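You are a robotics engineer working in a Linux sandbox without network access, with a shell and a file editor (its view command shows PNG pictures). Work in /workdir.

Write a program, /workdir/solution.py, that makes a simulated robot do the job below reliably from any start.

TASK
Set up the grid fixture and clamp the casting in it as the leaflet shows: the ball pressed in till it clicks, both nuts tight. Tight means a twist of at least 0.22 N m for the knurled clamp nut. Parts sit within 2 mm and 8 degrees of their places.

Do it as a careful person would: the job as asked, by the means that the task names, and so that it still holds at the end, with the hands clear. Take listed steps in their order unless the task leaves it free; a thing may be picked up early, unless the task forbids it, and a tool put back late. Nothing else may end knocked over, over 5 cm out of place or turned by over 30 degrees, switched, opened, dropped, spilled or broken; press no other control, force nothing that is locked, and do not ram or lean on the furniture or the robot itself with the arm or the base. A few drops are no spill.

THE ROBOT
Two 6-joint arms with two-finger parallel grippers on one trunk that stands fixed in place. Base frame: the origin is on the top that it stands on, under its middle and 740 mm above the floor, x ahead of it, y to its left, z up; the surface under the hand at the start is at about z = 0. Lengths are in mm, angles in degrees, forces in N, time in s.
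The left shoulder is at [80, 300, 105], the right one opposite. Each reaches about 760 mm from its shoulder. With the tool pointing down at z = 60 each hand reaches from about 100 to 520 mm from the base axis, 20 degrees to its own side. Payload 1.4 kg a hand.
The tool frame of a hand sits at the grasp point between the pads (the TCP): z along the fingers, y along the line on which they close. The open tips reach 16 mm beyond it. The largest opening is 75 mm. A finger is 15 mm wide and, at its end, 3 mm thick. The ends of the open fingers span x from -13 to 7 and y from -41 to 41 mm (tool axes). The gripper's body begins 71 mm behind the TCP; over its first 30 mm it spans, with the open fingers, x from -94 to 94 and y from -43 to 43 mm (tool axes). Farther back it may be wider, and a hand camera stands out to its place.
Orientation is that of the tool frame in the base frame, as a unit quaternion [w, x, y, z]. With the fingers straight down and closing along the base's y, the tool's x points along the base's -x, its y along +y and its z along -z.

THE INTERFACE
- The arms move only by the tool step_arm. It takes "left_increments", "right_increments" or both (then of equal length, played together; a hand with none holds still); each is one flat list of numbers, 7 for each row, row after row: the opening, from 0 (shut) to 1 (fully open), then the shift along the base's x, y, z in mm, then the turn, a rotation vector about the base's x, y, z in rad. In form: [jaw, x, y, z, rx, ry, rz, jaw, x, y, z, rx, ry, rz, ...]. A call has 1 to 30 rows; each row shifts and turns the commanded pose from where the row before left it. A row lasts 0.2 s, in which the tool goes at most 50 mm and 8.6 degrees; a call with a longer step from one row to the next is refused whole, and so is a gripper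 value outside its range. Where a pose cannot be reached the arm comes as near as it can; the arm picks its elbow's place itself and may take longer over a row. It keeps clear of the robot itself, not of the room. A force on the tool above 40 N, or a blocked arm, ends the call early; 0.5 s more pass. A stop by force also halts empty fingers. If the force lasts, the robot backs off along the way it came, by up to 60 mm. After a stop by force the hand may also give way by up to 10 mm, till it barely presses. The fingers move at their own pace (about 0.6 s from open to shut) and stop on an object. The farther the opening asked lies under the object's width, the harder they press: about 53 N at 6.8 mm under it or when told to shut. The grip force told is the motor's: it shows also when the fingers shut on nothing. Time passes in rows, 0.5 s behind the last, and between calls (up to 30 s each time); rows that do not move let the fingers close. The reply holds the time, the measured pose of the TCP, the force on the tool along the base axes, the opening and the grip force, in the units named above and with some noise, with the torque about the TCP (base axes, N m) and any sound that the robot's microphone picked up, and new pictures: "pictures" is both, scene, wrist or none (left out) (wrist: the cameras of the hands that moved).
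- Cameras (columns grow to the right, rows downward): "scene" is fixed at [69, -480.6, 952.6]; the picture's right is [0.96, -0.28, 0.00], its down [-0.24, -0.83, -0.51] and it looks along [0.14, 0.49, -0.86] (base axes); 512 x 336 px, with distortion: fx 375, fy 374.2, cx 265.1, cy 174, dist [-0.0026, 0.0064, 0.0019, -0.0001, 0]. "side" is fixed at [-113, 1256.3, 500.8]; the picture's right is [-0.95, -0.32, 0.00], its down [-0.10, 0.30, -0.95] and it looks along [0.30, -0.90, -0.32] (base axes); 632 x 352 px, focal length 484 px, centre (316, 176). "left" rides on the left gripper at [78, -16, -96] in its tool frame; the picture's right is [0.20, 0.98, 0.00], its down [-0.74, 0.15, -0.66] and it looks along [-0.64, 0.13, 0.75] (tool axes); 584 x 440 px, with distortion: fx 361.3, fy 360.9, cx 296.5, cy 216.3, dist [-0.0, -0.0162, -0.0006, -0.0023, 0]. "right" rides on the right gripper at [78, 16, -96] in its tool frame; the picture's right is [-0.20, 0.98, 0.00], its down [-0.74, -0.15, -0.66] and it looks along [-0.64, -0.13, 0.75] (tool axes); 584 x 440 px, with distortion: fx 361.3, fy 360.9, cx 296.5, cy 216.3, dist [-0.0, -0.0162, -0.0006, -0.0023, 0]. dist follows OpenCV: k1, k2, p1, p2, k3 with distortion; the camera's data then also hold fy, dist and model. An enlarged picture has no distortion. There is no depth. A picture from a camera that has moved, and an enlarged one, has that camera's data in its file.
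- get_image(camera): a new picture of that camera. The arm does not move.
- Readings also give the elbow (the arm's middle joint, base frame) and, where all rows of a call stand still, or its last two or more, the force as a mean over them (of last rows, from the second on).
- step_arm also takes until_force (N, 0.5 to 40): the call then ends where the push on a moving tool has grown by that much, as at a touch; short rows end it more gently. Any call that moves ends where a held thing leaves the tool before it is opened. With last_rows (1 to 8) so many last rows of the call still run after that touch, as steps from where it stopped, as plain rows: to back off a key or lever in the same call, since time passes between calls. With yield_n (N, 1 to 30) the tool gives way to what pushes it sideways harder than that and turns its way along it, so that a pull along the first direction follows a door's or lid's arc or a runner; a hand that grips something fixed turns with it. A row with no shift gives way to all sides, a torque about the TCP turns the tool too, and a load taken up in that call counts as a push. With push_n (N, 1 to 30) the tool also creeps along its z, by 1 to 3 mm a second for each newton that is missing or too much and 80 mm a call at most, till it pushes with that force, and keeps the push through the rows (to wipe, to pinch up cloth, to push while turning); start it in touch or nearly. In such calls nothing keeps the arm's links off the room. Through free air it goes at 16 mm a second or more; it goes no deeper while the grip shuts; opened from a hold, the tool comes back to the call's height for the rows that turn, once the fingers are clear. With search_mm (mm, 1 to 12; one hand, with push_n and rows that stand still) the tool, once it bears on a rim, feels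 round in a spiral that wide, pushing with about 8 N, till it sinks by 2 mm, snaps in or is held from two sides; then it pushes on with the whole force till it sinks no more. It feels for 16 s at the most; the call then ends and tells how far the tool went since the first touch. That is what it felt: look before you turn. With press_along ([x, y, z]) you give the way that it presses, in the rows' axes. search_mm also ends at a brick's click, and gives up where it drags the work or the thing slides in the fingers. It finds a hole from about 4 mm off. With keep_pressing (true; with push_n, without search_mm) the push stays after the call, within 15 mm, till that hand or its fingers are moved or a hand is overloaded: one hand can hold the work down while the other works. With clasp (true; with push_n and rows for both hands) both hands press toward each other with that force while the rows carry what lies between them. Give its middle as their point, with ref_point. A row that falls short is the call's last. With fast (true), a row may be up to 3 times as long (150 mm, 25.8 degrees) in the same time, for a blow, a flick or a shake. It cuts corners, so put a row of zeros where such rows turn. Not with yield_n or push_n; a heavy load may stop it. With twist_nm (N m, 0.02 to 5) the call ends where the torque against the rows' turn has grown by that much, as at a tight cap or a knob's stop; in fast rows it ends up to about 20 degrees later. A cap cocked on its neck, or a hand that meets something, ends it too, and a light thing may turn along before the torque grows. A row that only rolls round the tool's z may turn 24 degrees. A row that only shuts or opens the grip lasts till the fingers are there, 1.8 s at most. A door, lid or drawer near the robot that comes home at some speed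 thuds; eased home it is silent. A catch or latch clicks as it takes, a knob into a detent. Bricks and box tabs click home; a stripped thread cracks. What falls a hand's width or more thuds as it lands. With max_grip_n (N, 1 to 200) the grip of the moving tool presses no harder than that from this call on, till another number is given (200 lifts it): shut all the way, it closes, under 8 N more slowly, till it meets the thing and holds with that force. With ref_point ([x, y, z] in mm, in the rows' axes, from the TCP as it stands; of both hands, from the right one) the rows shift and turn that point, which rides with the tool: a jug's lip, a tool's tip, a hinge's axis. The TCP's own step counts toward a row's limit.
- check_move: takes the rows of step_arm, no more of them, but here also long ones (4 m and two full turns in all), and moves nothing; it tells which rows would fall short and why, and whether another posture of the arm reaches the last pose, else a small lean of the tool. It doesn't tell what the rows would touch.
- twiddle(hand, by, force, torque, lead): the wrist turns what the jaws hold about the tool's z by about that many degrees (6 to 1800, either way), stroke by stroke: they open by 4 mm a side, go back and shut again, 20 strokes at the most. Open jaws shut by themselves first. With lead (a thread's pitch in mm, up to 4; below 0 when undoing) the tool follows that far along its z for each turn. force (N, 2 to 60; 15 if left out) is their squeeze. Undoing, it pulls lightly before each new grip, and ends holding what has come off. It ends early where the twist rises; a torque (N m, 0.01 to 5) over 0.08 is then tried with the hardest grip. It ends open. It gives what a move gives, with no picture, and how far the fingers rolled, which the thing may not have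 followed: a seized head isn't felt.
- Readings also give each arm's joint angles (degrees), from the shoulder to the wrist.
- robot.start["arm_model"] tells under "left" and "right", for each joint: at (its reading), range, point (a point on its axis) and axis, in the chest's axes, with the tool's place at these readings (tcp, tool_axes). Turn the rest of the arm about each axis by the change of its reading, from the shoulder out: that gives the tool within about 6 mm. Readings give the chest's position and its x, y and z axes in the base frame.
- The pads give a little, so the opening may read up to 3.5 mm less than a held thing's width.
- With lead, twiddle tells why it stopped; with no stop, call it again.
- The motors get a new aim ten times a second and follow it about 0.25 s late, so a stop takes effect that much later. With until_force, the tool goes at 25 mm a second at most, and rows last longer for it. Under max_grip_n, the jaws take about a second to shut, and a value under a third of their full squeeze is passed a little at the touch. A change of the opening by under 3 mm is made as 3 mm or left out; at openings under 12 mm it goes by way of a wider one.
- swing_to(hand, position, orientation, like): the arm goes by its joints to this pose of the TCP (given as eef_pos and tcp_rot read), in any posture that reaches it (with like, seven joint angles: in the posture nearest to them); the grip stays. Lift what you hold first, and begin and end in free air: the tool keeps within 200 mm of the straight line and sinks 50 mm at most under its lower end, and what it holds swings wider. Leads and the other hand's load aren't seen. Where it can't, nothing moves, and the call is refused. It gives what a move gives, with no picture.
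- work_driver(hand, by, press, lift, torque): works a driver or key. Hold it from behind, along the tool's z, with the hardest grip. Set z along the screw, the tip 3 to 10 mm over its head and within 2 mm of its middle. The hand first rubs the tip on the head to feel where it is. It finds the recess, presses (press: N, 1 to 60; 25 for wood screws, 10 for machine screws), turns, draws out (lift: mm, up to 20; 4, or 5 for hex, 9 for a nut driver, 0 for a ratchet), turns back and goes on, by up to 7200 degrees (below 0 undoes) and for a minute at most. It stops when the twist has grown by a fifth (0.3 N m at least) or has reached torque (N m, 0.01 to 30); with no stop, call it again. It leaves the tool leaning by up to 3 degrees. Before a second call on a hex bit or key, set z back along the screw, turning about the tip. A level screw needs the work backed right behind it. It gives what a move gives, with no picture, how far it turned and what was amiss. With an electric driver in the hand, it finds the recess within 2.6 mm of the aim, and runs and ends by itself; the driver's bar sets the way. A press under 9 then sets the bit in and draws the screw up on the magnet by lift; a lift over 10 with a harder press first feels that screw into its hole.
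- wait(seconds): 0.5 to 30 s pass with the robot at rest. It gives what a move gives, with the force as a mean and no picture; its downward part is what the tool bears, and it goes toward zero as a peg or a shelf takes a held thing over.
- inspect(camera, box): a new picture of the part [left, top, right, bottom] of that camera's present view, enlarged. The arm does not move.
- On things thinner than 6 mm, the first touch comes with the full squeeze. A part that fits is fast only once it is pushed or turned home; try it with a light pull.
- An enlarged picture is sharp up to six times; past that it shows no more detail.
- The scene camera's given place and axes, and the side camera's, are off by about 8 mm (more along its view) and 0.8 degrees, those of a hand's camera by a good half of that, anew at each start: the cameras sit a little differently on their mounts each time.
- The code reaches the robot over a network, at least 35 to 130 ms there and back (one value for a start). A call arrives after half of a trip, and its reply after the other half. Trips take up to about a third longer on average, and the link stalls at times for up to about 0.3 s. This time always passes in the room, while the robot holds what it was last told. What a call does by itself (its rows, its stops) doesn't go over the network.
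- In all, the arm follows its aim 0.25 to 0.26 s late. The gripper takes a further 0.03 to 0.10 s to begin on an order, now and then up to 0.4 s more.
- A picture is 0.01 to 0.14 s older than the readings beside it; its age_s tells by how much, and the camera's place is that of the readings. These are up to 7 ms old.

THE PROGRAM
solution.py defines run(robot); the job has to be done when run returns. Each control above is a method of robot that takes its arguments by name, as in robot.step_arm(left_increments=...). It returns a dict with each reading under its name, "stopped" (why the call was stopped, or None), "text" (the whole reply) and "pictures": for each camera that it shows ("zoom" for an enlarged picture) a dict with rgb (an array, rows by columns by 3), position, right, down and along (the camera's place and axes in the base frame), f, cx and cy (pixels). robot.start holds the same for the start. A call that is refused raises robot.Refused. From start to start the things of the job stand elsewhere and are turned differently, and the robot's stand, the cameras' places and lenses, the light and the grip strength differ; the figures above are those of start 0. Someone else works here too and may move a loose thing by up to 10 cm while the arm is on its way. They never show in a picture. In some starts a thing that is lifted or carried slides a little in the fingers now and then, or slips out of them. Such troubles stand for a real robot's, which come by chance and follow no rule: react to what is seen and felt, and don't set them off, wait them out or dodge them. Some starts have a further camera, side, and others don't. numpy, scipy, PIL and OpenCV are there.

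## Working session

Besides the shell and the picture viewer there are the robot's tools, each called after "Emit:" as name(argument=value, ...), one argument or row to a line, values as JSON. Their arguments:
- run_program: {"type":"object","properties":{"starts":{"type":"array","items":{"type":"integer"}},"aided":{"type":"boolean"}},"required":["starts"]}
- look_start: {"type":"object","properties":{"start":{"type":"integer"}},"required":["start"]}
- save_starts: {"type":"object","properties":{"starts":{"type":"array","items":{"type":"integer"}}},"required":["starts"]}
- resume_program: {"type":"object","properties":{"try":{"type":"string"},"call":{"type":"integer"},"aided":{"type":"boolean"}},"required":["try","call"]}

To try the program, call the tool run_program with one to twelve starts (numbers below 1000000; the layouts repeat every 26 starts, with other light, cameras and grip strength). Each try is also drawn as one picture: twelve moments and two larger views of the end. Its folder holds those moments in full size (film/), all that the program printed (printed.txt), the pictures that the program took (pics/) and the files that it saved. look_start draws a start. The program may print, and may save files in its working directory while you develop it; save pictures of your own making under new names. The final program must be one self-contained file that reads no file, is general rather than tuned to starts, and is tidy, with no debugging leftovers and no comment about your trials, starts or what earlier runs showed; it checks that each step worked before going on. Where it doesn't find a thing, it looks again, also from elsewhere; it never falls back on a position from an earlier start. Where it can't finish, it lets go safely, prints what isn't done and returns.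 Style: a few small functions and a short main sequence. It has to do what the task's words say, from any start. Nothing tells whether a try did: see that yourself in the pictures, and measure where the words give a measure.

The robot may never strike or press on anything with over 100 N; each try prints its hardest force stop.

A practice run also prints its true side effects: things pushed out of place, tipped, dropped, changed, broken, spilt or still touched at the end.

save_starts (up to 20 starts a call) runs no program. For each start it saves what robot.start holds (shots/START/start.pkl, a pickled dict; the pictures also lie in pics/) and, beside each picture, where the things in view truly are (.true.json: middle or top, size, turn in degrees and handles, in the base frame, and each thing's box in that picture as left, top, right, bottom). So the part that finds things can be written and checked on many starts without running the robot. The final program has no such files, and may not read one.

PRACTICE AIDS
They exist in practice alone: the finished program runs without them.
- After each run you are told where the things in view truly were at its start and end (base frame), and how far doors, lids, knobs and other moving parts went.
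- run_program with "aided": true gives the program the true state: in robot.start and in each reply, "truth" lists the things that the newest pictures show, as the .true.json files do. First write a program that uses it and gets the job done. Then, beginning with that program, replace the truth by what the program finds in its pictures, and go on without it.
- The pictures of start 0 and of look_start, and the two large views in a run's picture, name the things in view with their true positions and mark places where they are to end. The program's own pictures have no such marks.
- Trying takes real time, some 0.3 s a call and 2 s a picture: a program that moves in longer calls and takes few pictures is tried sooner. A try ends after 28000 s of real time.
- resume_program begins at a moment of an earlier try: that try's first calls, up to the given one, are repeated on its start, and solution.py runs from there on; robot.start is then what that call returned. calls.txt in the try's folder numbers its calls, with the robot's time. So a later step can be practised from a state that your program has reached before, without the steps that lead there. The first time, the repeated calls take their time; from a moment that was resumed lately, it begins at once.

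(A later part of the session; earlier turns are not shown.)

```bash
cd /workdir/dev && cat src/70_cell* src/80_plan*
```

```text
# ---------------------------------------------------------------- looking round the bench

def grid(*ranges):
    """Every combination of the values, as one flat array for each range."""
    return [values.ravel() for values in np.meshgrid(*ranges, indexing="ij")]


class Cell:
    """Both arms and all that is known of the bench."""

    def __init__(self, robot):
        self.calibration = Calibration()
        self.arms = [Arm(robot, side, self.calibration) for side in (1, -1)]
        self.floors, self.parts, self.glimpses, self.busy_at = [TABLE], [], [], None
        # Until they are seen, the things on the bench and behind it are given ample room.
        self.furniture = [box(400, 2000, 0, 300, (785, 0)).moved(turn(2, angle) @ shift(120 * abs(angle), 0, 0))
                          for angle in (-0.8, 0, 0.8)] + [CLUTTER]

    @property
    def plate(self):
        return self.calibration.plate()

    def hulls(self, but=None):
        return [solid for part in self.parts if part is not but for solid in part.hull]

    def obstacles(self, arm, but=None):
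        return self.floors + STANDS + self.furniture + self.hulls(but) + self.other(arm).parked()

    def other(self, arm):
        return self.arms[arm.side > 0]

    def level(self, points):
        """The height of the bench, the plate or the block under these points."""
        flat = points[..., None, :] * [1, 1, 0]
        return np.max([(floor.distance(flat) < 1e-6) * floor.top for floor in self.floors], 0)

    def hover(self, arm, tool, height=HOVER):
        """Brings a hand to rest straight over a pose."""
        self.go(arm, arm.joints_at(raised(tool, height)))
        arm.settle(raised(tool, height))

    def park(self, arm):
        if np.abs(arm.aim - arm.rest).max() > 5 * DEG:
            arm.travel(arm.rest, self.obstacles(arm))

    def go(self, arm, q):
        """Parks the other arm and takes this one to the joint angles."""
        self.park(self.other(arm))
        arm.travel(q, self.obstacles(arm))

    def admits(self, arm, tool):
        """Whether the robot lets a hand come down on this pose, which is in doubt near its own body."""
        above, q = arm.joints_at(raised(tool, [HOVER, 0]))
        if arm.gaps(np.array([above, q]), STANDS + self.other(arm).parked(), OPEN).min() >= FAR:
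            return True
        self.park(self.other(arm))
        sway = 2.5 * DITHER
        return arm.admits([np.r_[q[0], arm.rest[1:]], above + sway, q + sway, q - sway, above - sway])

    def viewpoints(self, arm, point, distance):
        """Joint angles at which the hand's camera sees the point, and how slanted each view is."""
        azimuth, slant, spin = grid(DEG * np.arange(0, 360, 30), DEG * np.array([8, 20, 32, 44, 55]),
                                    DEG * np.arange(0, 360, 20))
        cameras = shift(point) @ turn(2, azimuth) @ turn(1, slant) @ shift(0, 0, distance) @ DOWN @ turn(2, spin)
        q = arm.joints_at(cameras @ turn(0, -14 * DEG) @ inv(true_mount(arm.side, arm.errors)))
        keep = (joint_room(q) > 6 * DEG) & (q[:, 2] > 45 * DEG) & (np.abs(q[:, [0, 4]]) < [1.9, 1.1]).all(1)
        for solid in STANDS:
            keep &= ~solid.hides(cameras[:, :3, 3], point + 30 * Z, 15)
        keep[keep] = arm.gaps(q[keep], self.obstacles(arm)) > 30
        return q[keep], slant[keep]

    def look_at(self, point):
        """A picture of this point by whichever hand sees it well, or None."""
        offers = [(abs(slant / DEG - 22) + 8 * norm(q - arm.aim) + 0.1 * distance + 10 * CHANCE.random(), arm, q)
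                  for arm in self.arms for distance in (340, 420)
                  for q, slant in zip(*self.viewpoints(arm, point, distance))]
        return self.photograph(*min(offers, key=lambda offer: offer[0])[1:]) if offers else None

    def photograph(self, arm, q):
        """A picture from these joint angles, or None. If it shows the plate, it adds to the calibration."""
        arm.opening = OPEN
        try:
            self.go(arm, q)
            arm.play(np.array([q] * 3))
        except Trouble:
            note("no photo")
            return None
        picture = arm.look()
        guess = spot_plate(picture)
        if guess is not None:
            fit = fit_pose(picture, PLATE, guess, [5] * 3 + [2 * DEG] * 3, 1.5)
            note("plate", arm.name, round(fit.support, 2), fit.count, tw(fit.pose, self.plate))
            if fit.support > 0.6:
                self.calibration.add_view(picture, fit)
        return self.calibration.place(picture)

    def find_plate(self):
        for x, y in itertools.product((350, 250, 450), (-100, 100, -300, 300)):
            self.look_at(np.array([x, y, 0.0]))
            if self.calibration.plate_known:
                self.furniture = [WALL.moved(self.plate), tent(700).moved(self.plate @ shift(0, 110, -TOP)), CLUTTER]
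                return
        raise Trouble("the plate is not to be seen")

    def calibrate(self, arm):
        """Views the plate from postures that differ as much as they can."""
        q = np.vstack([self.viewpoints(arm, self.plate[:3, 3], distance)[0] for distance in (240, 300, 360, 420)])
        novelty, pictures = 100 - norm(q - arm.aim, axis=1), []
        while len(q) and len(self.calibration.views[arm.side]) < 7 and len(pictures) < 12:
            chosen = q[novelty.argmax()]
            novelty = np.minimum(novelty, norm((q - chosen) * [2, 1, 1, 1, 1, 0.7], axis=1))
            pictures.append(self.photograph(arm, chosen))
        return [picture for picture in pictures if picture]

    def sweep(self, start, pictures=()):
        """Yields pictures of every stretch of the bench that those given don't show, from the start outwards."""
        spots = apply(self.plate, CHART[5:-25:10, 2::10].reshape(-1, 3))
        reach = np.hypot(spots[:, 0] - 60, np.abs(spots[:, 1]) - 300)
        spots = spots[(reach > 90) & (reach < 660) & (norm(spots, axis=1) > 90) & (spots[:, 0] > 0)]
        for picture in pictures:
            spots = spots[~picture.shows(spots, STANDS, 30)]
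        while len(spots):
            gaps = norm(spots - spots[norm(spots - start, axis=1).argmin()], axis=1)
            picture = self.look_at(spots[gaps < 200].mean(0))
            note("sweep", len(spots), spots[gaps < 200].mean(0), picture and picture.side)
            spots = spots[(gaps > 50) & ~(picture.shows(spots, STANDS, 30) if picture else gaps < 100)]
            if picture:
                yield picture

    def chart(self, picture, points, screens):
        """The picture's colours at points of the plate's frame, and whether each point is seen."""
        points = apply(self.plate, points)
        return picture.sample(picture.project(points)), picture.shows(points, screens)

    def find_furniture(self, pictures):
        """Places the leaflet and the wooden block."""
        plate = [solid.moved(self.plate) for solid in PLATE.solids]
        paper = wood = 0
        for picture in pictures:
            colours, seen = self.chart(picture, CHART, STANDS + plate)
            paper += seen * (1.5 * greyness(colours) - 0.5)
            colours, seen = self.chart(picture, CHART + BLOCK.top * Z, STANDS + plate)
            wood += seen * (2 * likeness(colours, "wood") - 1)
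        blocks = match_outline(np.clip(wood, -1, 1), BLOCK, DEG * np.arange(0, 180, 2), 0.7)
        feet = match_outline(np.clip(paper, -1, 1), box(210, 50, 0, 1, (0, 50)), DEG * np.arange(-30, 31), 0.4)
        note("furniture", [(pose[:2, 3], heading(pose[:, 0]) / DEG) for pose in [*blocks[:1], *feet[:1]]])
        self.floors = [TABLE, plate[0]] + [BLOCK.moved(self.plate @ pose) for pose in blocks[:1]]
        leaflet = [tent(215).moved(self.plate @ pose) for pose in feet[:1]]
        self.furniture = [WALL.moved(self.plate), *plate[1:], *leaflet]

    def round_parts(self, picture, screens):
        """Yields the parts that are told by their colour."""
        rings = empty_rings(picture, self.plate)
        for kind in PEGS + [NUT]:
            for pixel in blobs(picture, kind.paint, rings):
                guesses = []
                for floor in self.floors:
                    point = picture.on_level([pixel], floor.top + 12)
                    charted = (np.abs(apply(inv(self.plate), point)[0, :2]) < -CHART[0, 0, :2]).all()
                    if charted and self.level(point) == floor.top and picture.shows(point, screens, 12):
                        guesses += postures(kind, picture, pixel, floor.top)
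                if guesses:
                    yield best_fit(picture, kind, guesses, 4)

    def dark_parts(self, picture, screens, lost):
        """Yields the parts that are grey against the bench, or dark against the plate or the block.

        One of the kind that is lost may also lie on top of what is on the plate.
        """
        levels = self.level(apply(self.plate, CHART))
        colours, seen = self.chart(picture, CHART + np.multiply.outer(levels + 10, Z), screens)
        value = colours.max(2)
        lightest = cv2.dilate(value * ((levels > 0) & seen), np.ones((31, 31)))
        dark = np.where(levels > 0, np.clip(6 - 10 * value / (lightest + 1), -1, 1), greyness(colours))
        for kind in (CASTING, STRAP):
            least = 0.9 - 0.3 * (kind is lost) * (levels == TOP)
            for pose in self.plate @ match_outline(seen * dark, kind.hull[0], DEG * np.arange(0, 180, 10), least):
                level, ray = self.level(pose[:3, 3]), (picture.eye - pose[:3, 3]) / picture.eye[2]
                heights = [0, 14, 25] if kind is lost and level == TOP else [0]
                yield best_fit(picture, kind, [shift(height * ray) @ raised(pose, level) for height in heights], 7)

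    def twin(self, part):
        """The known part, if any, that takes up the same room."""
        near = min(self.parts, key=lambda other: norm(other.body - part.body), default=None)
        return near if near and norm(near.body - part.body) < (17 if near.kind.round else 25) else None

    def take_stock(self, picture, lost=None):
        """Brings the loose parts up to date with a picture."""
        screens = STANDS + self.furniture + self.floors[1:] + self.other(picture).parked()
        screens += [solid for part in self.parts if part.seated for solid in part.hull]
        for part in self.parts:
            if not part.seated and picture.shows(part.body[None] + 3 * Z, screens + self.hulls(part), 30):
                part.support *= 1 if best_fit(picture, part.kind, [part.pose], 6).support > 0.3 else 0.7
        self.parts = [part for part in self.parts if part.seated or part.support > 0.4]
        for new in [*self.round_parts(picture, screens), *self.dark_parts(picture, screens, lost)]:
            old = self.twin(new)
            if not old:
                (self.parts if new.support > 0.5 else self.glimpses).append(new)
            elif not old.seated and new.support > old.support and new.kind is old.kind:
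                old.pose, old.support = new.pose, new.support
            elif not old.seated and new.support > old.support:
                self.parts[self.parts.index(old)] = new

    def survey(self):
        """Calibrates the arms on the plate and finds everything on the bench."""
        for arm in self.arms:
            arm.play(arm.rows([np.r_[arm.aim[0], arm.rest[1:]], arm.rest]))
        self.find_plate()
        pictures = [picture for arm in self.arms[::-1] for picture in self.calibrate(arm)]
        self.calibration.pin_plate()
        self.busy_at = self.plate[:3, 3]
        pictures += self.sweep(2000 * Y, [self.calibration.place(picture) for picture in pictures])
        self.find_furniture([self.calibration.place(picture) for picture in pictures])
        for picture in pictures:
            self.take_stock(picture)
        note("stock", *[f"\n   {p.kind.name} {p.support:.2f} {p.body} {p.pose[2, 2]:.0f}" for p in self.parts])

    def free_places(self, kind):
        return [place for place in kind.places if not any(part.place is place for part in self.parts)]

    def unfinished(self):
        return [part for part in self.parts if part.seated and not part.done]

    def finished(self, kind):
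        return sum(part.kind is kind and part.done for part in self.parts) == len(kind.places)

    def loose(self, kind):
        """The best attested loose parts of a kind, as many as are still needed."""
        parts = [part for part in self.parts if part.kind is kind and not part.seated]
        return sorted(parts, key=lambda part: -part.support)[:len(self.free_places(kind))]

    def search(self, kind):
        """Looks for missing parts of a kind, from where a hand was last busy outwards.

        If none is seen for sure, the likeliest glimpse of one is followed up.
        """
        start, self.glimpses = self.busy_at * [1, 1, 0], []
        pictures = itertools.chain(filter(None, map(self.look_at, [start] * 2)), self.sweep(start))
        while len(self.loose(kind)) < len(self.free_places(kind)) and (picture := next(pictures, None)):
            self.take_stock(picture, kind)
        glimpses = [part for part in self.glimpses if part.kind is kind and part.support > 0.2 and not self.twin(part)]
        if not self.loose(kind):
            self.parts += sorted(glimpses, key=lambda part: part.support)[-1:]


# ---------------------------------------------------------------- choosing grips

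TILTS, SPINS = DEG * np.arange(-175, 185, 5), DEG * np.arange(0, 360, 10)


def grip_pose(kind, tilt, spin):
    """The tool in the part's frame. A tilt turns it about the line on which the fingers close."""
    bend = np.sin(2 * np.abs(tilt))[..., None]
    return (shift(kind.grip + 2 * bend * Z) @ turn(2, spin) @ turn(1, tilt) @ DOWN
            @ shift((-11 - 1.5 * np.abs(bend)) * Z))


def grip_table(kind):
    """All grips, by tilt and spin; two more rows take a lying part by its ends."""
    endwise = shift(np.mean(kind.ends) * Z) @ turn(2, SPINS) @ turn(0, DEG * np.array([[90], [-90]])) @ shift(-9 * Z)
    return np.vstack([grip_pose(kind, *np.meshgrid(TILTS, SPINS, indexing="ij")), endwise])


def elbow_room(cell, arm, part, pose, q, opening):
    """The gaps of a hand that is open round the part at this pose; it may all but touch what the part rests on."""
    under = [floor for floor in cell.floors if floor.top == cell.level(pose[:3, 3])]
    beside = [solid for solid in cell.obstacles(arm, part) if solid not in under]
    under += [CASTING.hull[0].moved(pose)] * (part.kind is CASTING)
    return np.minimum(arm.gaps(q, beside, opening, []), 3 * arm.gaps(q, under, opening, []) + 6)


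def grip_costs(cell, part, pose, grips, hover=HOVER):
    """How awkward these grips, all of one span, are for each arm with the part at this pose; inf if they can't be."""
    tools, opening = pose @ grips.reshape(-1, 4, 4), part.kind.opening(grips[0, 0])
    upright = (tools[:, 2, 2] < -0.5) & (np.abs(tools[:, 2, 1]) < 0.36)
    costs = np.full((2, len(tools)), np.inf)
    for arm, row in zip(cell.arms, costs):
        q, above = (arm.joints_at(raised(tools[upright], z)) for z in (0, hover))
        room = np.minimum(joint_room(q), joint_room(above)) / DEG
        index, q, room = (values[room > 2] for values in (np.flatnonzero(upright), q, room))
        gaps = elbow_room(cell, arm, part, pose, q, opening)
        row[index] = np.where(gaps > -3, 80 / np.clip(gaps, 0.5, 16) - 40 * np.minimum(gaps, 0)
                              + 40 / np.minimum(room, 12)
                              + 12 * (1 + tools[index, 2, 2]) + 40 * np.abs(tools[index, 2, 1])
                              + 0.5 * np.abs(q[:, 5]), np.inf)
    return costs.reshape(2, *grips.shape[:2])


def spin_costs(kind):
    """The cost of gripping with one spin and putting down with another.

    A round part needs no certain spin. A strap that is gripped askew turns into line with the fingers.
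    """
    skew = np.abs(wrapped(SPINS[:, None] - SPINS))
    if kind is STRAP:
        return np.where((skew < 35 * DEG) & (np.abs(np.sin(SPINS)) < 0.01), 50 * skew, np.inf)
    return np.where(kind.round | (skew < DEG), 0, np.inf)


def stopovers(cell, part):
    """Free poses on the bench or the plate where the part can be put down for a new grip."""
    kind, poses = part.kind, []
    spots = [(x, y, -TOP) for x in range(-240, 241, 60) for y in (-150, -215)]
    for x, y, z in spots + [(x, y, 0) for x in (-105, -45, 15) for y in (-45, 45)]:
        for lying, rest in enumerate(kind.rests[:2]):
            turns = [0] if kind.round and not lying else np.arange(8) * np.pi / 4
            poses += [cell.plate @ shift(x, y, z) @ turn(2, angle) @ rest for angle in turns if lying or z < 0]
    poses = np.array(poses)
    return poses[gaps_between(kind.hull, raised(poses, 8), cell.obstacles(cell.arms[0], part)) > 7]


@dataclass
class Leg:
    """One carry: which arm grips which part how, and where it puts it."""
    cost: float
    arm: Arm
    part: Part
    grip: np.ndarray     # the tool in the part's frame, before the fingers shut
    release: np.ndarray  # the tool in the target's frame
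    target: np.ndarray
    place: np.ndarray    # the target in the plate's frame; None for a stopover


def plan_legs(cell, part, place, stops, whim):
    """For each way to grip the part, the first carry of the best way to the place with up to so many stopovers."""
    kind, spins, grips = part.kind, spin_costs(part.kind), grip_table(part.kind)
    targets = [cell.plate @ place, *(stopovers(cell, part) if stops else [])]
    hovers = [HOVER, kind.entry + 25] + [HOVER] * (len(targets) - 1)
    costs = np.array([np.hstack([grip_costs(cell, part, pose, rows, hover) for rows in (grips[:-2], grips[-2:])])
                      for pose, hover in zip([part.pose, *targets], hovers)])
    costs += whim * CHANCE.random(costs.shape)
    taking, costs = costs[0], costs[1:]
    onward = np.r_[0, np.full(len(targets) - 1, np.inf)]
    for _ in range(stops):
        putting = (costs + onward[:, None, None, None]).min(0)
        onward[1:] = (costs[1:] + (putting[:, :, None] + spins).min(-1)).min((1, 2, 3))
        onward[1:] += [10 + 15 * (cell.level(pose[:3, 3]) > 0) for pose in targets[1:]]
    putting = costs + onward[:, None, None, None]
    total = taking[..., None] + spins + putting.min(0)[:, :, None]
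    for side, tilt, first in np.argwhere(total.min(-1) < np.inf):
        last = total[side, tilt, first].argmin()
        stop = putting[:, side, tilt, last].argmin()
        yield Leg(total[side, tilt, first, last], cell.arms[side], part, grips[tilt, first], grips[tilt, last],
                  targets[stop], None if stop else place)


def cheapest(cell, legs, limit=np.inf):
    """The cheapest of the legs that the robot admits, or None."""
    return next((leg for leg in sorted(legs, key=lambda leg: leg.cost) if leg.cost < limit
                 and cell.admits(leg.arm, leg.part.pose @ leg.grip)
                 and cell.admits(leg.arm, leg.target @ leg.release)), None)


def choose_leg(cell, kind, whim):
    """The best next carry for any loose part of this kind; whim varies the choice."""
    loose = cell.loose(kind)
    if not loose:
        raise Trouble(f"no loose {kind.name} is to be seen")
    loose = [part for part in loose if cell.floors[1].distance(part.body[None] * [1, 1, 0]) < 0] or loose
    for stops, limit in ((0, 70 + 2 * whim), (2, np.inf)):
        pairs = itertools.product(loose, cell.free_places(kind))
        if leg := cheapest(cell, [leg for pair in pairs for leg in plan_legs(cell, *pair, stops, whim)], limit):
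            note("leg", kind.name, np.round(leg.cost), leg.arm.name, "from", leg.part.body, round(leg.part.pose[2, 2]), "tilt", round(np.arccos(-(leg.part.pose @ leg.grip)[2, 2]) / DEG), "to", leg.target[:3, 3], round(leg.target[2, 2]), "tilt", round(np.arccos(-(leg.target @ leg.release)[2, 2]) / DEG), "span", kind.span(leg.grip))
            return leg
    cell.busy_at = loose[0].body
    cell.parts.remove(loose[0])
    raise Trouble(f"the {kind.name} can't be gripped where it lies")
```

```bash
cd /workdir/dev && cat src/85_carry* src/90_job*
```

```text
# ---------------------------------------------------------------- measuring at close range

SURE = 0.55  # the least support of a part that is truly seen in its place


def spun_like(kind, pose, other):
    """The same pose; that of a round part is spun about its axis to lie nearest to the other."""
    between = inv(pose) @ other
    return pose @ turn(2, kind.round * np.arctan2(between[1, 0] - between[0, 1], between[0, 0] + between[1, 1]))


def sight_loose(cell, arm, part):
    """Measures a loose part from the hand that hovers over it."""
    kind, expected = part.kind, part.pose
    cell.parts.remove(part)
    cell.take_stock(arm.look())
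    twin = cell.twin(part)
    if twin and twin.kind is kind and not twin.seated:
        cell.parts.remove(twin)
        part.pose = twin.pose
    picture = arm.close_up(part)
    picture.screens += cell.floors[1:] + cell.hulls()
    guesses = [shift(x, y, 0) @ part.pose for x, y in itertools.product((0, -6, 6), repeat=2)]
    if kind.round:
        pixels = np.vstack([picture.project(part.body), blobs(picture, kind.paint, [])])
        for pixel in pixels[norm(pixels - pixels[0], axis=1) < 17 * picture.scale(part.body)]:
            guesses += postures(kind, picture, pixel, cell.level(part.body))
    seen = best_fit(picture, kind, guesses, 4)
    note("loose", kind.name, round(twin.support if twin else 0, 2), round(seen.support, 2), tw(spun_like(kind, seen.pose, expected), expected))
    if seen.support < 0.3:
        raise Trouble(f"the {kind.name} is no longer where it was")
    part.pose, part.support = spun_like(kind, seen.pose, expected), max(seen.support, 0.6)
    cell.parts.append(part)


def sight_plate(cell, arm):
    """The plate's pose as this hand sees it, which takes out what is left of the arm's errors."""
    picture = arm.look()
    picture.screens += [solid.moved(picture.tool) for solid in arm.load] + cell.hulls()
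    fit = fit_pose(picture, PLATE, cell.plate, [3] * 3 + [0.5 * DEG] * 3, 5)
    note("  plate", round(fit.support, 2), fit.count, tw(fit.pose, cell.plate))
    return fit.pose if fit.support > 0.5 and fit.count > 30 else cell.plate


def sight_held(arm):
    """Measures how the part sits in the fingers, where it may have slid."""
    kind = arm.part.kind
    if not arm.grips():
        raise Trouble(f"the {kind.name} has slipped out")
    picture = arm.close_up(Part(kind, arm.tool @ arm.held))
    best, pads = Fit(picture.tool @ arm.held, 0.2), picture.tool @ shift(11 * Z)
    for drop, swing in itertools.product((0, 5, 10), DEG * np.array([0, -12, 12])):
        guess = raised(pads @ turn(1, swing) @ shift(-11 * Z) @ arm.held, -drop)
        fit = fit_pose(picture, kind.shape.bare(), guess, [2, 1, 2, DEG, 4 * DEG, DEG], 3, picture.tool)
        if fit.support - 0.08 * bool(drop or swing) > best.support:
            best = fit
    note("  held", round(best.support, 2), best.count, tw(inv(picture.tool) @ best.pose, arm.held))
    arm.held = inv(picture.tool) @ best.pose


def sight_seated(cell, arm, part):
    """Measures a part at its place; gives that place as the hand sees it, and the part's offset from it."""
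    plate, picture = sight_plate(cell, arm), arm.close_up(part)
    to_local, place = plate @ inv(cell.plate), plate @ part.place
    picture.screens += [solid.moved(plate) for solid in PLATE.solids]
    picture.screens += [solid.moved(to_local) for solid in cell.hulls(part)]
    slack = [1, 1, 2, DEG, DEG, STILL if part.kind.round else 2 * DEG]
    fits = [fit_pose(picture, part.kind.shape.bare(), guess, slack)
            for guess in (to_local @ part.pose, *raised(place, [0, 5, 13]))]
    fit = max(fits, key=lambda fit: fit.support + 0.05 * (fit is fits[0]))
    part.pose, part.support = inv(to_local) @ fit.pose if fit.support > SURE else part.pose, fit.support
    note("  seated", part.kind.name, round(fit.support, 2), fit.count, tw(inv(place) @ fit.pose, np.eye(4)), np.array([f.support for f in fits]))
    return place, (inv(place) @ fit.pose)[:3, 3]


def sits_well(part, offset):
    return part.support > SURE and norm(offset[:2]) < 2.5 and offset[2] < (5 if part.kind is BALL else 2.5)


def confirm(cell, part, arm=None):
    """Makes sure, from several sides if need be, that a part sits in its place; if not, it counts as loose."""
    for _ in range(3):
        if not arm and (picture := cell.look_at(part.body)):
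            arm = cell.arms[picture.side < 0]
        if arm and sits_well(part, sight_seated(cell, arm, part)[1]):
            part.done = part.kind not in (BALL, NUT)
            return
        arm = None
    part.place = None
    if part.support < SURE:
        cell.parts.remove(part)
    raise Trouble(f"the {part.kind.name} did not sit in its place")


# ---------------------------------------------------------------- carrying

def roomy_opening(cell, leg, tool):
    """The opening that shares the room between the part and its neighbours; None if there is none."""
    q, least = leg.arm.joints_at(tool[None]), leg.part.kind.opening(leg.grip)
    gap = elbow_room(cell, leg.arm, leg.part, leg.part.pose, q, least)[0] if joint_room(q)[0] > 0 else -np.inf
    return least + np.clip(gap - 2, -2, 10) if gap > -3.5 else None


def take(cell, leg):
    """Picks the part up; False if it turns out to lie otherwise than planned."""
    arm, part, planned = leg.arm, leg.part, leg.part.pose
    arm.opening, cell.busy_at = OPEN, part.body
    cell.hover(arm, planned @ leg.grip)
    sight_loose(cell, arm, part)
    tool, moved = part.pose @ leg.grip, difference(part.pose, planned)
    opening = roomy_opening(cell, leg, tool)
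    if not opening or norm(moved[:3]) > 12 or norm(moved[3:]) > 12 * DEG or not cell.admits(arm, tool):
        return False
    arm.opening = opening
    arm.slide(tool, HOVER, 0, shake=1.1)
    note("  at grip", round(opening), tw(arm.tool, tool), arm.read("wrist_force"))
    arm.set_jaws(0)
    cell.parts.remove(part)
    if not arm.grips(part.kind.span(leg.grip)):
        raise Trouble(f"the fingers missed the {part.kind.name}")
    held = inv(arm.tool) @ tool @ inv(leg.release)
    arm.part, arm.held = part, shift(-(held @ leg.release)[:3, 3] * Y) @ held
    arm.play(arm.joints_at(raised(tool, np.linspace(0, HOVER, 5)[1:])))
    if part.kind is CASTING:
        arm.settle(raised(tool, HOVER), 5)  # makes up for the arm's sag under the weight
    return True


def line_up(cell, leg, height):
    """The tool pose that brings the part onto its target, measured from this height over it."""
    arm = leg.arm
    arm.settle(raised(leg.target @ leg.release, height))
    sight_held(arm)
    target = leg.target if leg.place is None else sight_plate(cell, arm) @ leg.place
    pose = spun_like(leg.part.kind, target, leg.target @ leg.release @ arm.held)
    return pose @ inv(arm.held)


def peck(arm, tool, entry):
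    """Lowers the held part onto its place with a light push; if it sinks, takes it home and says so."""
    heights, push = (np.interp(range(19), [4, 10, 18], values) for values in ([4, -2, -6], [0, 0.5, 2.8]))
    heights = np.maximum(entry + heights, -2)
    arm.glide(raised(tool, heights), 1.1, 4, push, arm.held[:3, 3])
    note("  down", tw(arm.tool, tool), arm.read("wrist_force"))
    if difference(arm.tool, tool)[2] > max(entry - 2, 4):
        return False
    push = np.interp(range(14), [0, 9, 13], [2.8, 2, 0])
    arm.glide(raised(tool, np.interp(range(14), [0, 8], [heights[-1], -2])), 1.0, 1, push, arm.held[:3, 3])
    note("  home", tw(arm.tool, tool), arm.read("wrist_force"))
    miss = difference(arm.tool, tool)
    return miss[2] < 4.5 + 2 * (arm.part.kind is BALL) and norm(miss[:2]) < 5


def insert(cell, leg):
    """Pecks at the place and round it till the part is home, measuring anew now and then."""
    arm, entry = leg.arm, leg.part.kind.entry
    for counts in ([0, 1, 2, 3], [0, 4, 5, 6], [0, 7, 8, 9, 10], [0, 11, 12, 13, 14, 15]):
        tool = line_up(cell, leg, entry + 20)
        arm.settle(raised(tool, entry + 4), 0.7)
        note("  over", tw(arm.tool, raised(tool, entry + 4)))
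        if any(peck(arm, shift(0.9 * np.sqrt(n) * turn(2, 2.4 * n)[:3, 0]) @ tool, entry) for n in counts):
            return
        arm.slide(tool, entry - 6, entry + 15, tail=1)
    raise Trouble(f"the {leg.part.kind.name} did not go into its place")


def book(cell, leg):
    """Notes that the part has left the hand and should now be at its target."""
    leg.part.pose, leg.part.place, cell.busy_at = leg.target, leg.place, leg.arm.tool[:3, 3]
    cell.parts.append(leg.part)
    leg.arm.part = None


def put(cell, leg):
    """Takes the held part to its target and lets go of it there."""
    arm, part, tool = leg.arm, leg.part, leg.target @ leg.release
    if leg.place is None:
        cell.go(arm, arm.joints_at(raised(tool, HOVER)))
        tool = line_up(cell, leg, 25)
        arm.slide(tool, 25, -2)
    else:
        cell.go(arm, arm.joints_at(raised(tool, part.kind.entry + 25)))
        insert(cell, leg)
    book(cell, leg)
    arm.let_go(roomy_opening(cell, leg, tool) or part.kind.opening(leg.grip))


def carry(cell, leg):
    """Makes one leg of a part's way; a part that can't be delivered is put back."""
    if take(cell, leg):
        origin = leg.part.pose @ leg.grip @ inv(leg.release)
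        try:
            put(cell, leg)
        except Trouble:
            if leg.arm.part and leg.arm.grips():
                leg.arm.rise()
                put(cell, replace(leg, target=origin, place=None))
            elif leg.arm.part and norm((leg.arm.tool - leg.target)[:2, 3]) < 25:
                book(cell, leg)
            raise
        if leg.part.seated:
            confirm(cell, leg.part, leg.arm)


# ---------------------------------------------------------------- pressing and screwing

SEAT, TIGHT, THREAD = -6.7, 0.37, 1.25  # the nut's last offset, the twist as read, and the pitch


def press_home(cell, ball):
    """Presses on top of the ball, with the fingertips a little apart, till it clicks."""
    costs = grip_costs(cell, ball, raised(ball.pose, 30), grip_table(BALL)[:-2])
    costs += 60 * np.abs(TILTS)[:, None] + CHANCE.random(costs.shape)
    side, tilt, spin = np.unravel_index(costs.argmin(), costs.shape)
    touch = shift(26 * Z) @ turn(2, SPINS[spin]) @ turn(1, TILTS[tilt]) @ DOWN @ shift(-23.4 * Z)
    arm = cell.arms[side]
    arm.opening = OPEN
    cell.hover(arm, ball.pose @ touch, 20)
    tool = sight_seated(cell, arm, ball)[0] @ touch
    arm.opening = 6
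    arm.settle(raised(tool, 5), 0.7)
    for push in np.arange(0, 40, 2.5):
        arm.glide(raised(tool, [-2, -2]), 0.6, 2, push, 15 * Z)
        note("  press", push, tw(arm.tool, tool), arm.read("wrist_force"), arm.read("grip_width"))
        if arm.clicked or arm.read("wrist_force")[2] > 32 or norm(difference(arm.tool, tool)[:3]) > 6:
            break
    arm.slide(tool, -5, HOVER, tail=2)
    ball.done = any(arm.clicked for arm in cell.arms)
    if not ball.done:
        confirm(cell, ball, arm)
        raise Trouble("the ball did not click")


def best_stroke(cell, nut):
    """The arm and the grips, five degrees apart, of a long clockwise stroke round the nut."""
    spins, offers = DEG * np.arange(720, -1, -5), []
    for arm, tilt in itertools.product(cell.arms, DEG * np.arange(-30, 31, 5)):
        grips = grip_pose(NUT, np.full(len(spins), tilt), spins)
        q, above = (arm.joints_at(raised(cell.plate @ nut.place @ grips, z)) for z in (SEAT, HOVER))
        free = np.minimum(joint_room(q), joint_room(above)) > 5 * DEG
        free[free] = arm.gaps(q[free], cell.obstacles(arm, nut), NUT.width + 20) > 3
        for first, end in np.flatnonzero(np.diff(np.r_[0, free, 0])).reshape(-1, 2):
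            spare, merit = max(0, end - first - 40) // 2, min(end - first, 40) - 0.5 * abs(tilt) / DEG
            offers.append((merit + CHANCE.random(), arm, grips[first + spare:end - spare]))
    if not offers:
        raise Trouble("no hand can turn the nut")
    return max(offers, key=lambda offer: offer[0])[1:]


def firm_stroke(arm, tools, last_twist):
    """Turns on in steps that shorten as the twist grows; gives the last step and the greatest twist."""
    step, twists = 0, [min(last_twist, 0.2)]
    while step < len(tools) - 1 and twists[-1] < TIGHT:
        ahead = tools[step + 1:step + (4 if max(twists[-3:]) < 0.13 else 2)]
        arm.play(arm.joints_at(np.array([*ahead, ahead[-1], ahead[-1]])))
        step += len(ahead)
        twists.append(arm.read("wrist_torque")[2])
        note("    firm", step, twists[-1], tw(arm.tool, tools[step]), arm.read("grip_width"))
        if norm(difference(arm.tool, tools[step])[:3]) > 4 or not arm.grips(NUT.width):
            break
    return step, max(twists)


def tighten(cell, nut):
    """Runs a nut down its stud, stroke by stroke, till it is seen low and has twice been felt firm."""
    arm, grips = best_stroke(cell, nut)
    note("stroke", arm.name, len(grips), np.round(np.arccos(-grips[0, 2, 2]) / DEG))
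    arm.opening, twist, firm = NUT.width + 20, 0.0, 0
    cell.hover(arm, nut.pose @ grips[0])
    place, offset = sight_seated(cell, arm, nut)
    arm.slide(raised(place, offset[2]) @ grips[0], HOVER, 0, shake=1.1)
    for turns in np.arange(0, 12, len(grips) / 72):
        tools = raised(place, offset[2]) @ grips
        if turns > 3 and offset[2] > -0.5:
            nut.place = None
            raise Trouble("the nut did not take the thread")
        arm.set_jaws(0)
        if not arm.grips(NUT.width) or not sits_well(nut, offset):
            raise Trouble("the nut is not where it should be")
        if offset[2] - SEAT > 0.8 + THREAD * len(grips) / 72:
            step, twist = len(tools) - 1, 0.0
            arm.glide(raised(tools, -2), 0.6, 1)
        else:
            step, twist = firm_stroke(arm, tools, twist)
        arm.set_jaws(NUT.width + 20)
        arm.glide(tools[step::-1], 0.7, 6)
        arm.aim = arm.joints
        place, offset = sight_seated(cell, arm, nut)
        firm += int(twist >= TIGHT) + int(twist >= 0.3)
        if firm >= 3 and offset[2] - SEAT < 0.8:
            nut.done = True
            return arm.rise()
    raise Trouble("the nut did not come tight")


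# ---------------------------------------------------------------- the job

def recover(cell):
    """After a trouble, takes the busy hand clear and looks again at what it was working on."""
    for arm in cell.arms:
        if arm.part:
            cell.busy_at = arm.tool[:3, 3]
        if arm.part or arm.gaps(arm.joints[None], cell.floors + cell.hulls()).min() < 25:
            with suppress(Trouble):
                arm.let_go(arm.read("grip_width") + 10)
    for part in cell.unfinished():
        with suppress(Trouble):
            confirm(cell, part)


def advance(cell, kind, whim):
    """Does the next thing that the parts of this kind need."""
    unfinished = cell.unfinished()
    if unfinished:
        (press_home if kind is BALL else tighten)(cell, unfinished[0])
    else:
        cell.search(kind)
        carry(cell, choose_leg(cell, kind, whim))


def fit_all(cell, kind):
    """Fits every part of a kind; after each trouble the grips are varied more."""
    troubles = []
    for _ in range(30):
        if len(troubles) < 10 and not cell.finished(kind):
            try:
                advance(cell, kind, 3 * len(troubles))
            except Trouble as trouble:
                note("TROUBLE", trouble)
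                troubles.append(trouble)
                recover(cell)
    if not cell.finished(kind):
        raise troubles[-1] if troubles else Trouble(f"the {kind.name} did not reach its place")


def run(robot):
    cell = Cell(robot)
    try:
        cell.survey()
        for kind in KINDS:
            fit_all(cell, kind)
        print("The fixture is set up and the casting is clamped.")
    except Trouble as trouble:
        print(f"Stopped: {trouble}. Not done:", ", ".join(kind.name for kind in KINDS if not cell.finished(kind)))
    for arm in cell.arms:
        with suppress(Trouble):
            cell.park(arm)
```

```bash
cd /workdir/dev && cat build.py rec.py sm.py ed.py lib.py t43.py; cat /workdir/runs/032_start33/calls.txt | head -5
```

```text
import sys,glob,re,os
d=os.path.dirname(os.path.abspath(__file__))
s=''.join(open(f).read() for f in sorted(glob.glob(d+'/src/*.py')))
if sys.argv[1:]==['final']:
    s=re.sub(r'(?m)^ *note\(.*\n','',s).rstrip()+'\n'
else:
    for f in sys.argv[1:]:
        if ':' not in f: s+='\n'+open(f).read()
    s+=open(d+'/rec.py').read()
    for f in sys.argv[1:]:
        if ':' in f: s=s.replace('RESUME=None',f"RESUME=('/workdir/runs/{f.split(':')[0]}/log.pkl',{f.split(':')[1]})")
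compile(s,'s','exec');open(d+'/../solution.py','w').write(s)

# ---- development recorder
import pickle as _pk, time as _tm, traceback as _tb
np.set_printoptions(precision=2,suppress=True,linewidth=200)
RESUME=None
def _dec(r): return {**r,'pictures':{c:{**p,'rgb':cv2.imdecode(p['rgb'],1)} for c,p in r.get('pictures',{}).items()}}
class Rec:
    def __init__(s,robot):
        s._r=robot;s.old=[]
        if RESUME:
            f=open(RESUME[0],'rb');s.old=[_pk.load(f) for _ in range(RESUME[1]+1)];robot.start=_dec(s.old[0][2])
        s.Refused=robot.Refused;s.start=robot.start;s.f=open('log.pkl','wb');s.n=0;s.txt=open('notes.txt','w');s.put('start',{},robot.start)
    def put(s,name,k,r):
        r=dict(r);r['pictures']={c:{**p,'rgb':cv2.imencode('.png',p['rgb'],[cv2.IMWRITE_PNG_COMPRESSION,1])[1]} for c,p in (r.get('pictures') or {}).items()}
        _pk.dump((name,k,r),s.f);s.f.flush();s.last=r
    def __getattr__(s,name):
        def f(**k):
            s.n+=1
            try:
                if s.n<len(s.old):
                    assert s.old[s.n][0]==name,(s.n,name,s.old[s.n][0])
                    if 'refused' in s.old[s.n][2]: raise s.Refused(s.old[s.n][2]['refused'])
                    r=_dec(s.old[s.n][2])
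                else: r=getattr(s._r,name)(**k)
            except s.Refused as e:
                s.put(name,k,{'refused':str(e)});note('REFUSED',name,e);raise
            s.put(name,k,r)
            x=[l for l in r['text'].split('\n') if not l.startswith(('left_','right_','time','chest','left joints','right joints'))]
            if name not in('inspect','get_image') and (x or r.get('stopped')): note('  >',name,r.get('stopped'),x)
            return r
        return f
REC=None
def note(*a):
    if REC is None: print(*a);return
    print(f"[{REC.n} {REC.last.get('time_s',0):.0f}]",*a,file=REC.txt,flush=True)
def tw(a,b): return difference(a,b)*[1,1,1,1/DEG,1/DEG,1/DEG]
_run=run
def run(robot):
    global REC
    REC=Rec(robot);t=_tm.time();c=_tm.process_time()
    try: _run(REC)
    except Exception: note(_tb.format_exc());print(_tb.format_exc()[-600:])
    print('calls',REC.n,'real',round(_tm.time()-t),'cpu',round(_tm.process_time()-c))
"""Summary of runs: python3 sm.py 025"""
import sys,glob,re,numpy as np
for d in sorted(sum((glob.glob(f'/workdir/runs/{a}*') for a in sys.argv[1:]),[])):
    try: T=open(d+'/notes.txt').read().split('\n')
    except OSError: continue
    g=lambda p:[l for l in T if re.search(p,l)]
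    sup=lambda p,i:[float(re.search(p+r'[a-z ]* ((?:-?[\d.]+ ?)+)',l).group(1).split()[i]) for l in g(p)]
    tries=[];n=0
    for l in T:
        if ' down ' in l: n+=1
        if ' leg ' in l and n: tries.append(n);n=0
    tries.append(n)
    mn=lambda v:min(v) if v else None
    print(d[14:],'tries',''.join(map(str,tries)),'legs',len(g(r'\] leg')),'min loose',mn(sup(r'\] loose',1)),'held',mn(sup(r'\]   held',0)),'plate',mn(sup(r'\]   plate',0)),'seated',mn(sup(r'\]   seated',0)),'press',[l.split()[3] for l in g(' press ')][-1:],'stock',len(g(r'^   [a-z]')))
    for l in g(r'TROUBLE|REFUSED|Traceback|Error|no photo|heard: (?!snap)')[:12]: print('     ',l[:170])
def sub(f,a,b):
    import glob
    f=glob.glob(f'/workdir/dev/src/{f}*')[0]
    s=open(f).read();assert s.count(a)==1,(f,a,s.count(a));open(f,'w').write(s.replace(a,b))
import glob,os,pickle,sys
_d=os.path.dirname(os.path.abspath(__file__))
for _f in sorted(glob.glob(_d+'/'+os.environ.get('SRC','src')+'/*.py')):
    exec(compile(open(_f).read(),_f,'exec'))
from mont import mont
np.set_printoptions(precision=2,suppress=True,linewidth=170)
def draw(pic,shape,pose,im=None,s=1,col=(255,0,255)):
    if im is None: im=cv2.resize(np.clip(255*(pic.rgb/255)**.75,0,255).astype(np.uint8),None,fx=s,fy=s,interpolation=cv2.INTER_CUBIC)
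    b=inv(pose)
    P,_,_,pa=shape.edge_points(apply(b,pic.eye),[x.moved(b) for x in pic.screens],max(.5,4/s/pic.scale(pose[:3,3])))
    for u,p in zip((pic.project(apply(pose,P))+.5)*s-.5,pa):
        if np.abs(u).max()<5000: cv2.circle(im,(int(round(u[0])),int(round(u[1]))),1 if s>1 else 0,(0,255,255) if p=='steel' else col,-1)
    return im
def crop(im,u,r):
    return cv2.getRectSubPix(im,(2*r,2*r),(float(round(u[0]))+.5,float(round(u[1]))+.5))
def note(*a): print(*a)
def tw(a,b): return difference(a,b)*[1,1,1,1/DEG,1/DEG,1/DEG]
def load(run):
    out=[]
    with open(glob.glob(f'/workdir/runs/{run}/log.pkl' if 'start' in run else f'/workdir/runs/{run}*/log.pkl')[0],'rb') as f:
        while True:
            try: out.append(pickle.load(f))
            except EOFError: return out
def dec(r):
    return {**r,'pictures':{c:{**p,'rgb':cv2.imdecode(p['rgb'],1)} for c,p in r.get('pictures',{}).items()}}
def gam(m,g=.75): return np.clip(255*(np.clip(m,0,255)/255)**g,0,255).astype(np.uint8)
from t39 import *
lib.Cell.admits=lambda *a:True
for n in map(int,sys.argv[1:]):
    cell=world(n);o=[]
    cell.furniture[1]=PLATE.solids[1].moved(cell.plate);lib.note=lambda *a:None
    for kind in KINDS:
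        while cell.free_places(kind):
            try: leg=choose_leg(cell,kind,0)
            except Trouble as e: o.append('TROUBLE');break
            o.append(f"{kind.name.split()[-1]}:{leg.arm.name[0]}{leg.cost:.0f}"+('>' if leg.place is None else ''))
            leg.part.pose=leg.target;leg.part.place=leg.place
            if kind is NUT:
                a,g=best_stroke(cell,leg.part);o.append(f"[{a.name[0]}{len(g)}/{np.arccos(-g[0,2,2])/DEG:.0f}]")
    print(n,*o,flush=True)
1 3.7 s step_arm
2 7.4 s step_arm
3 7.5 s check_move
4 7.6 s check_move
5 11.6 s step_arm
```

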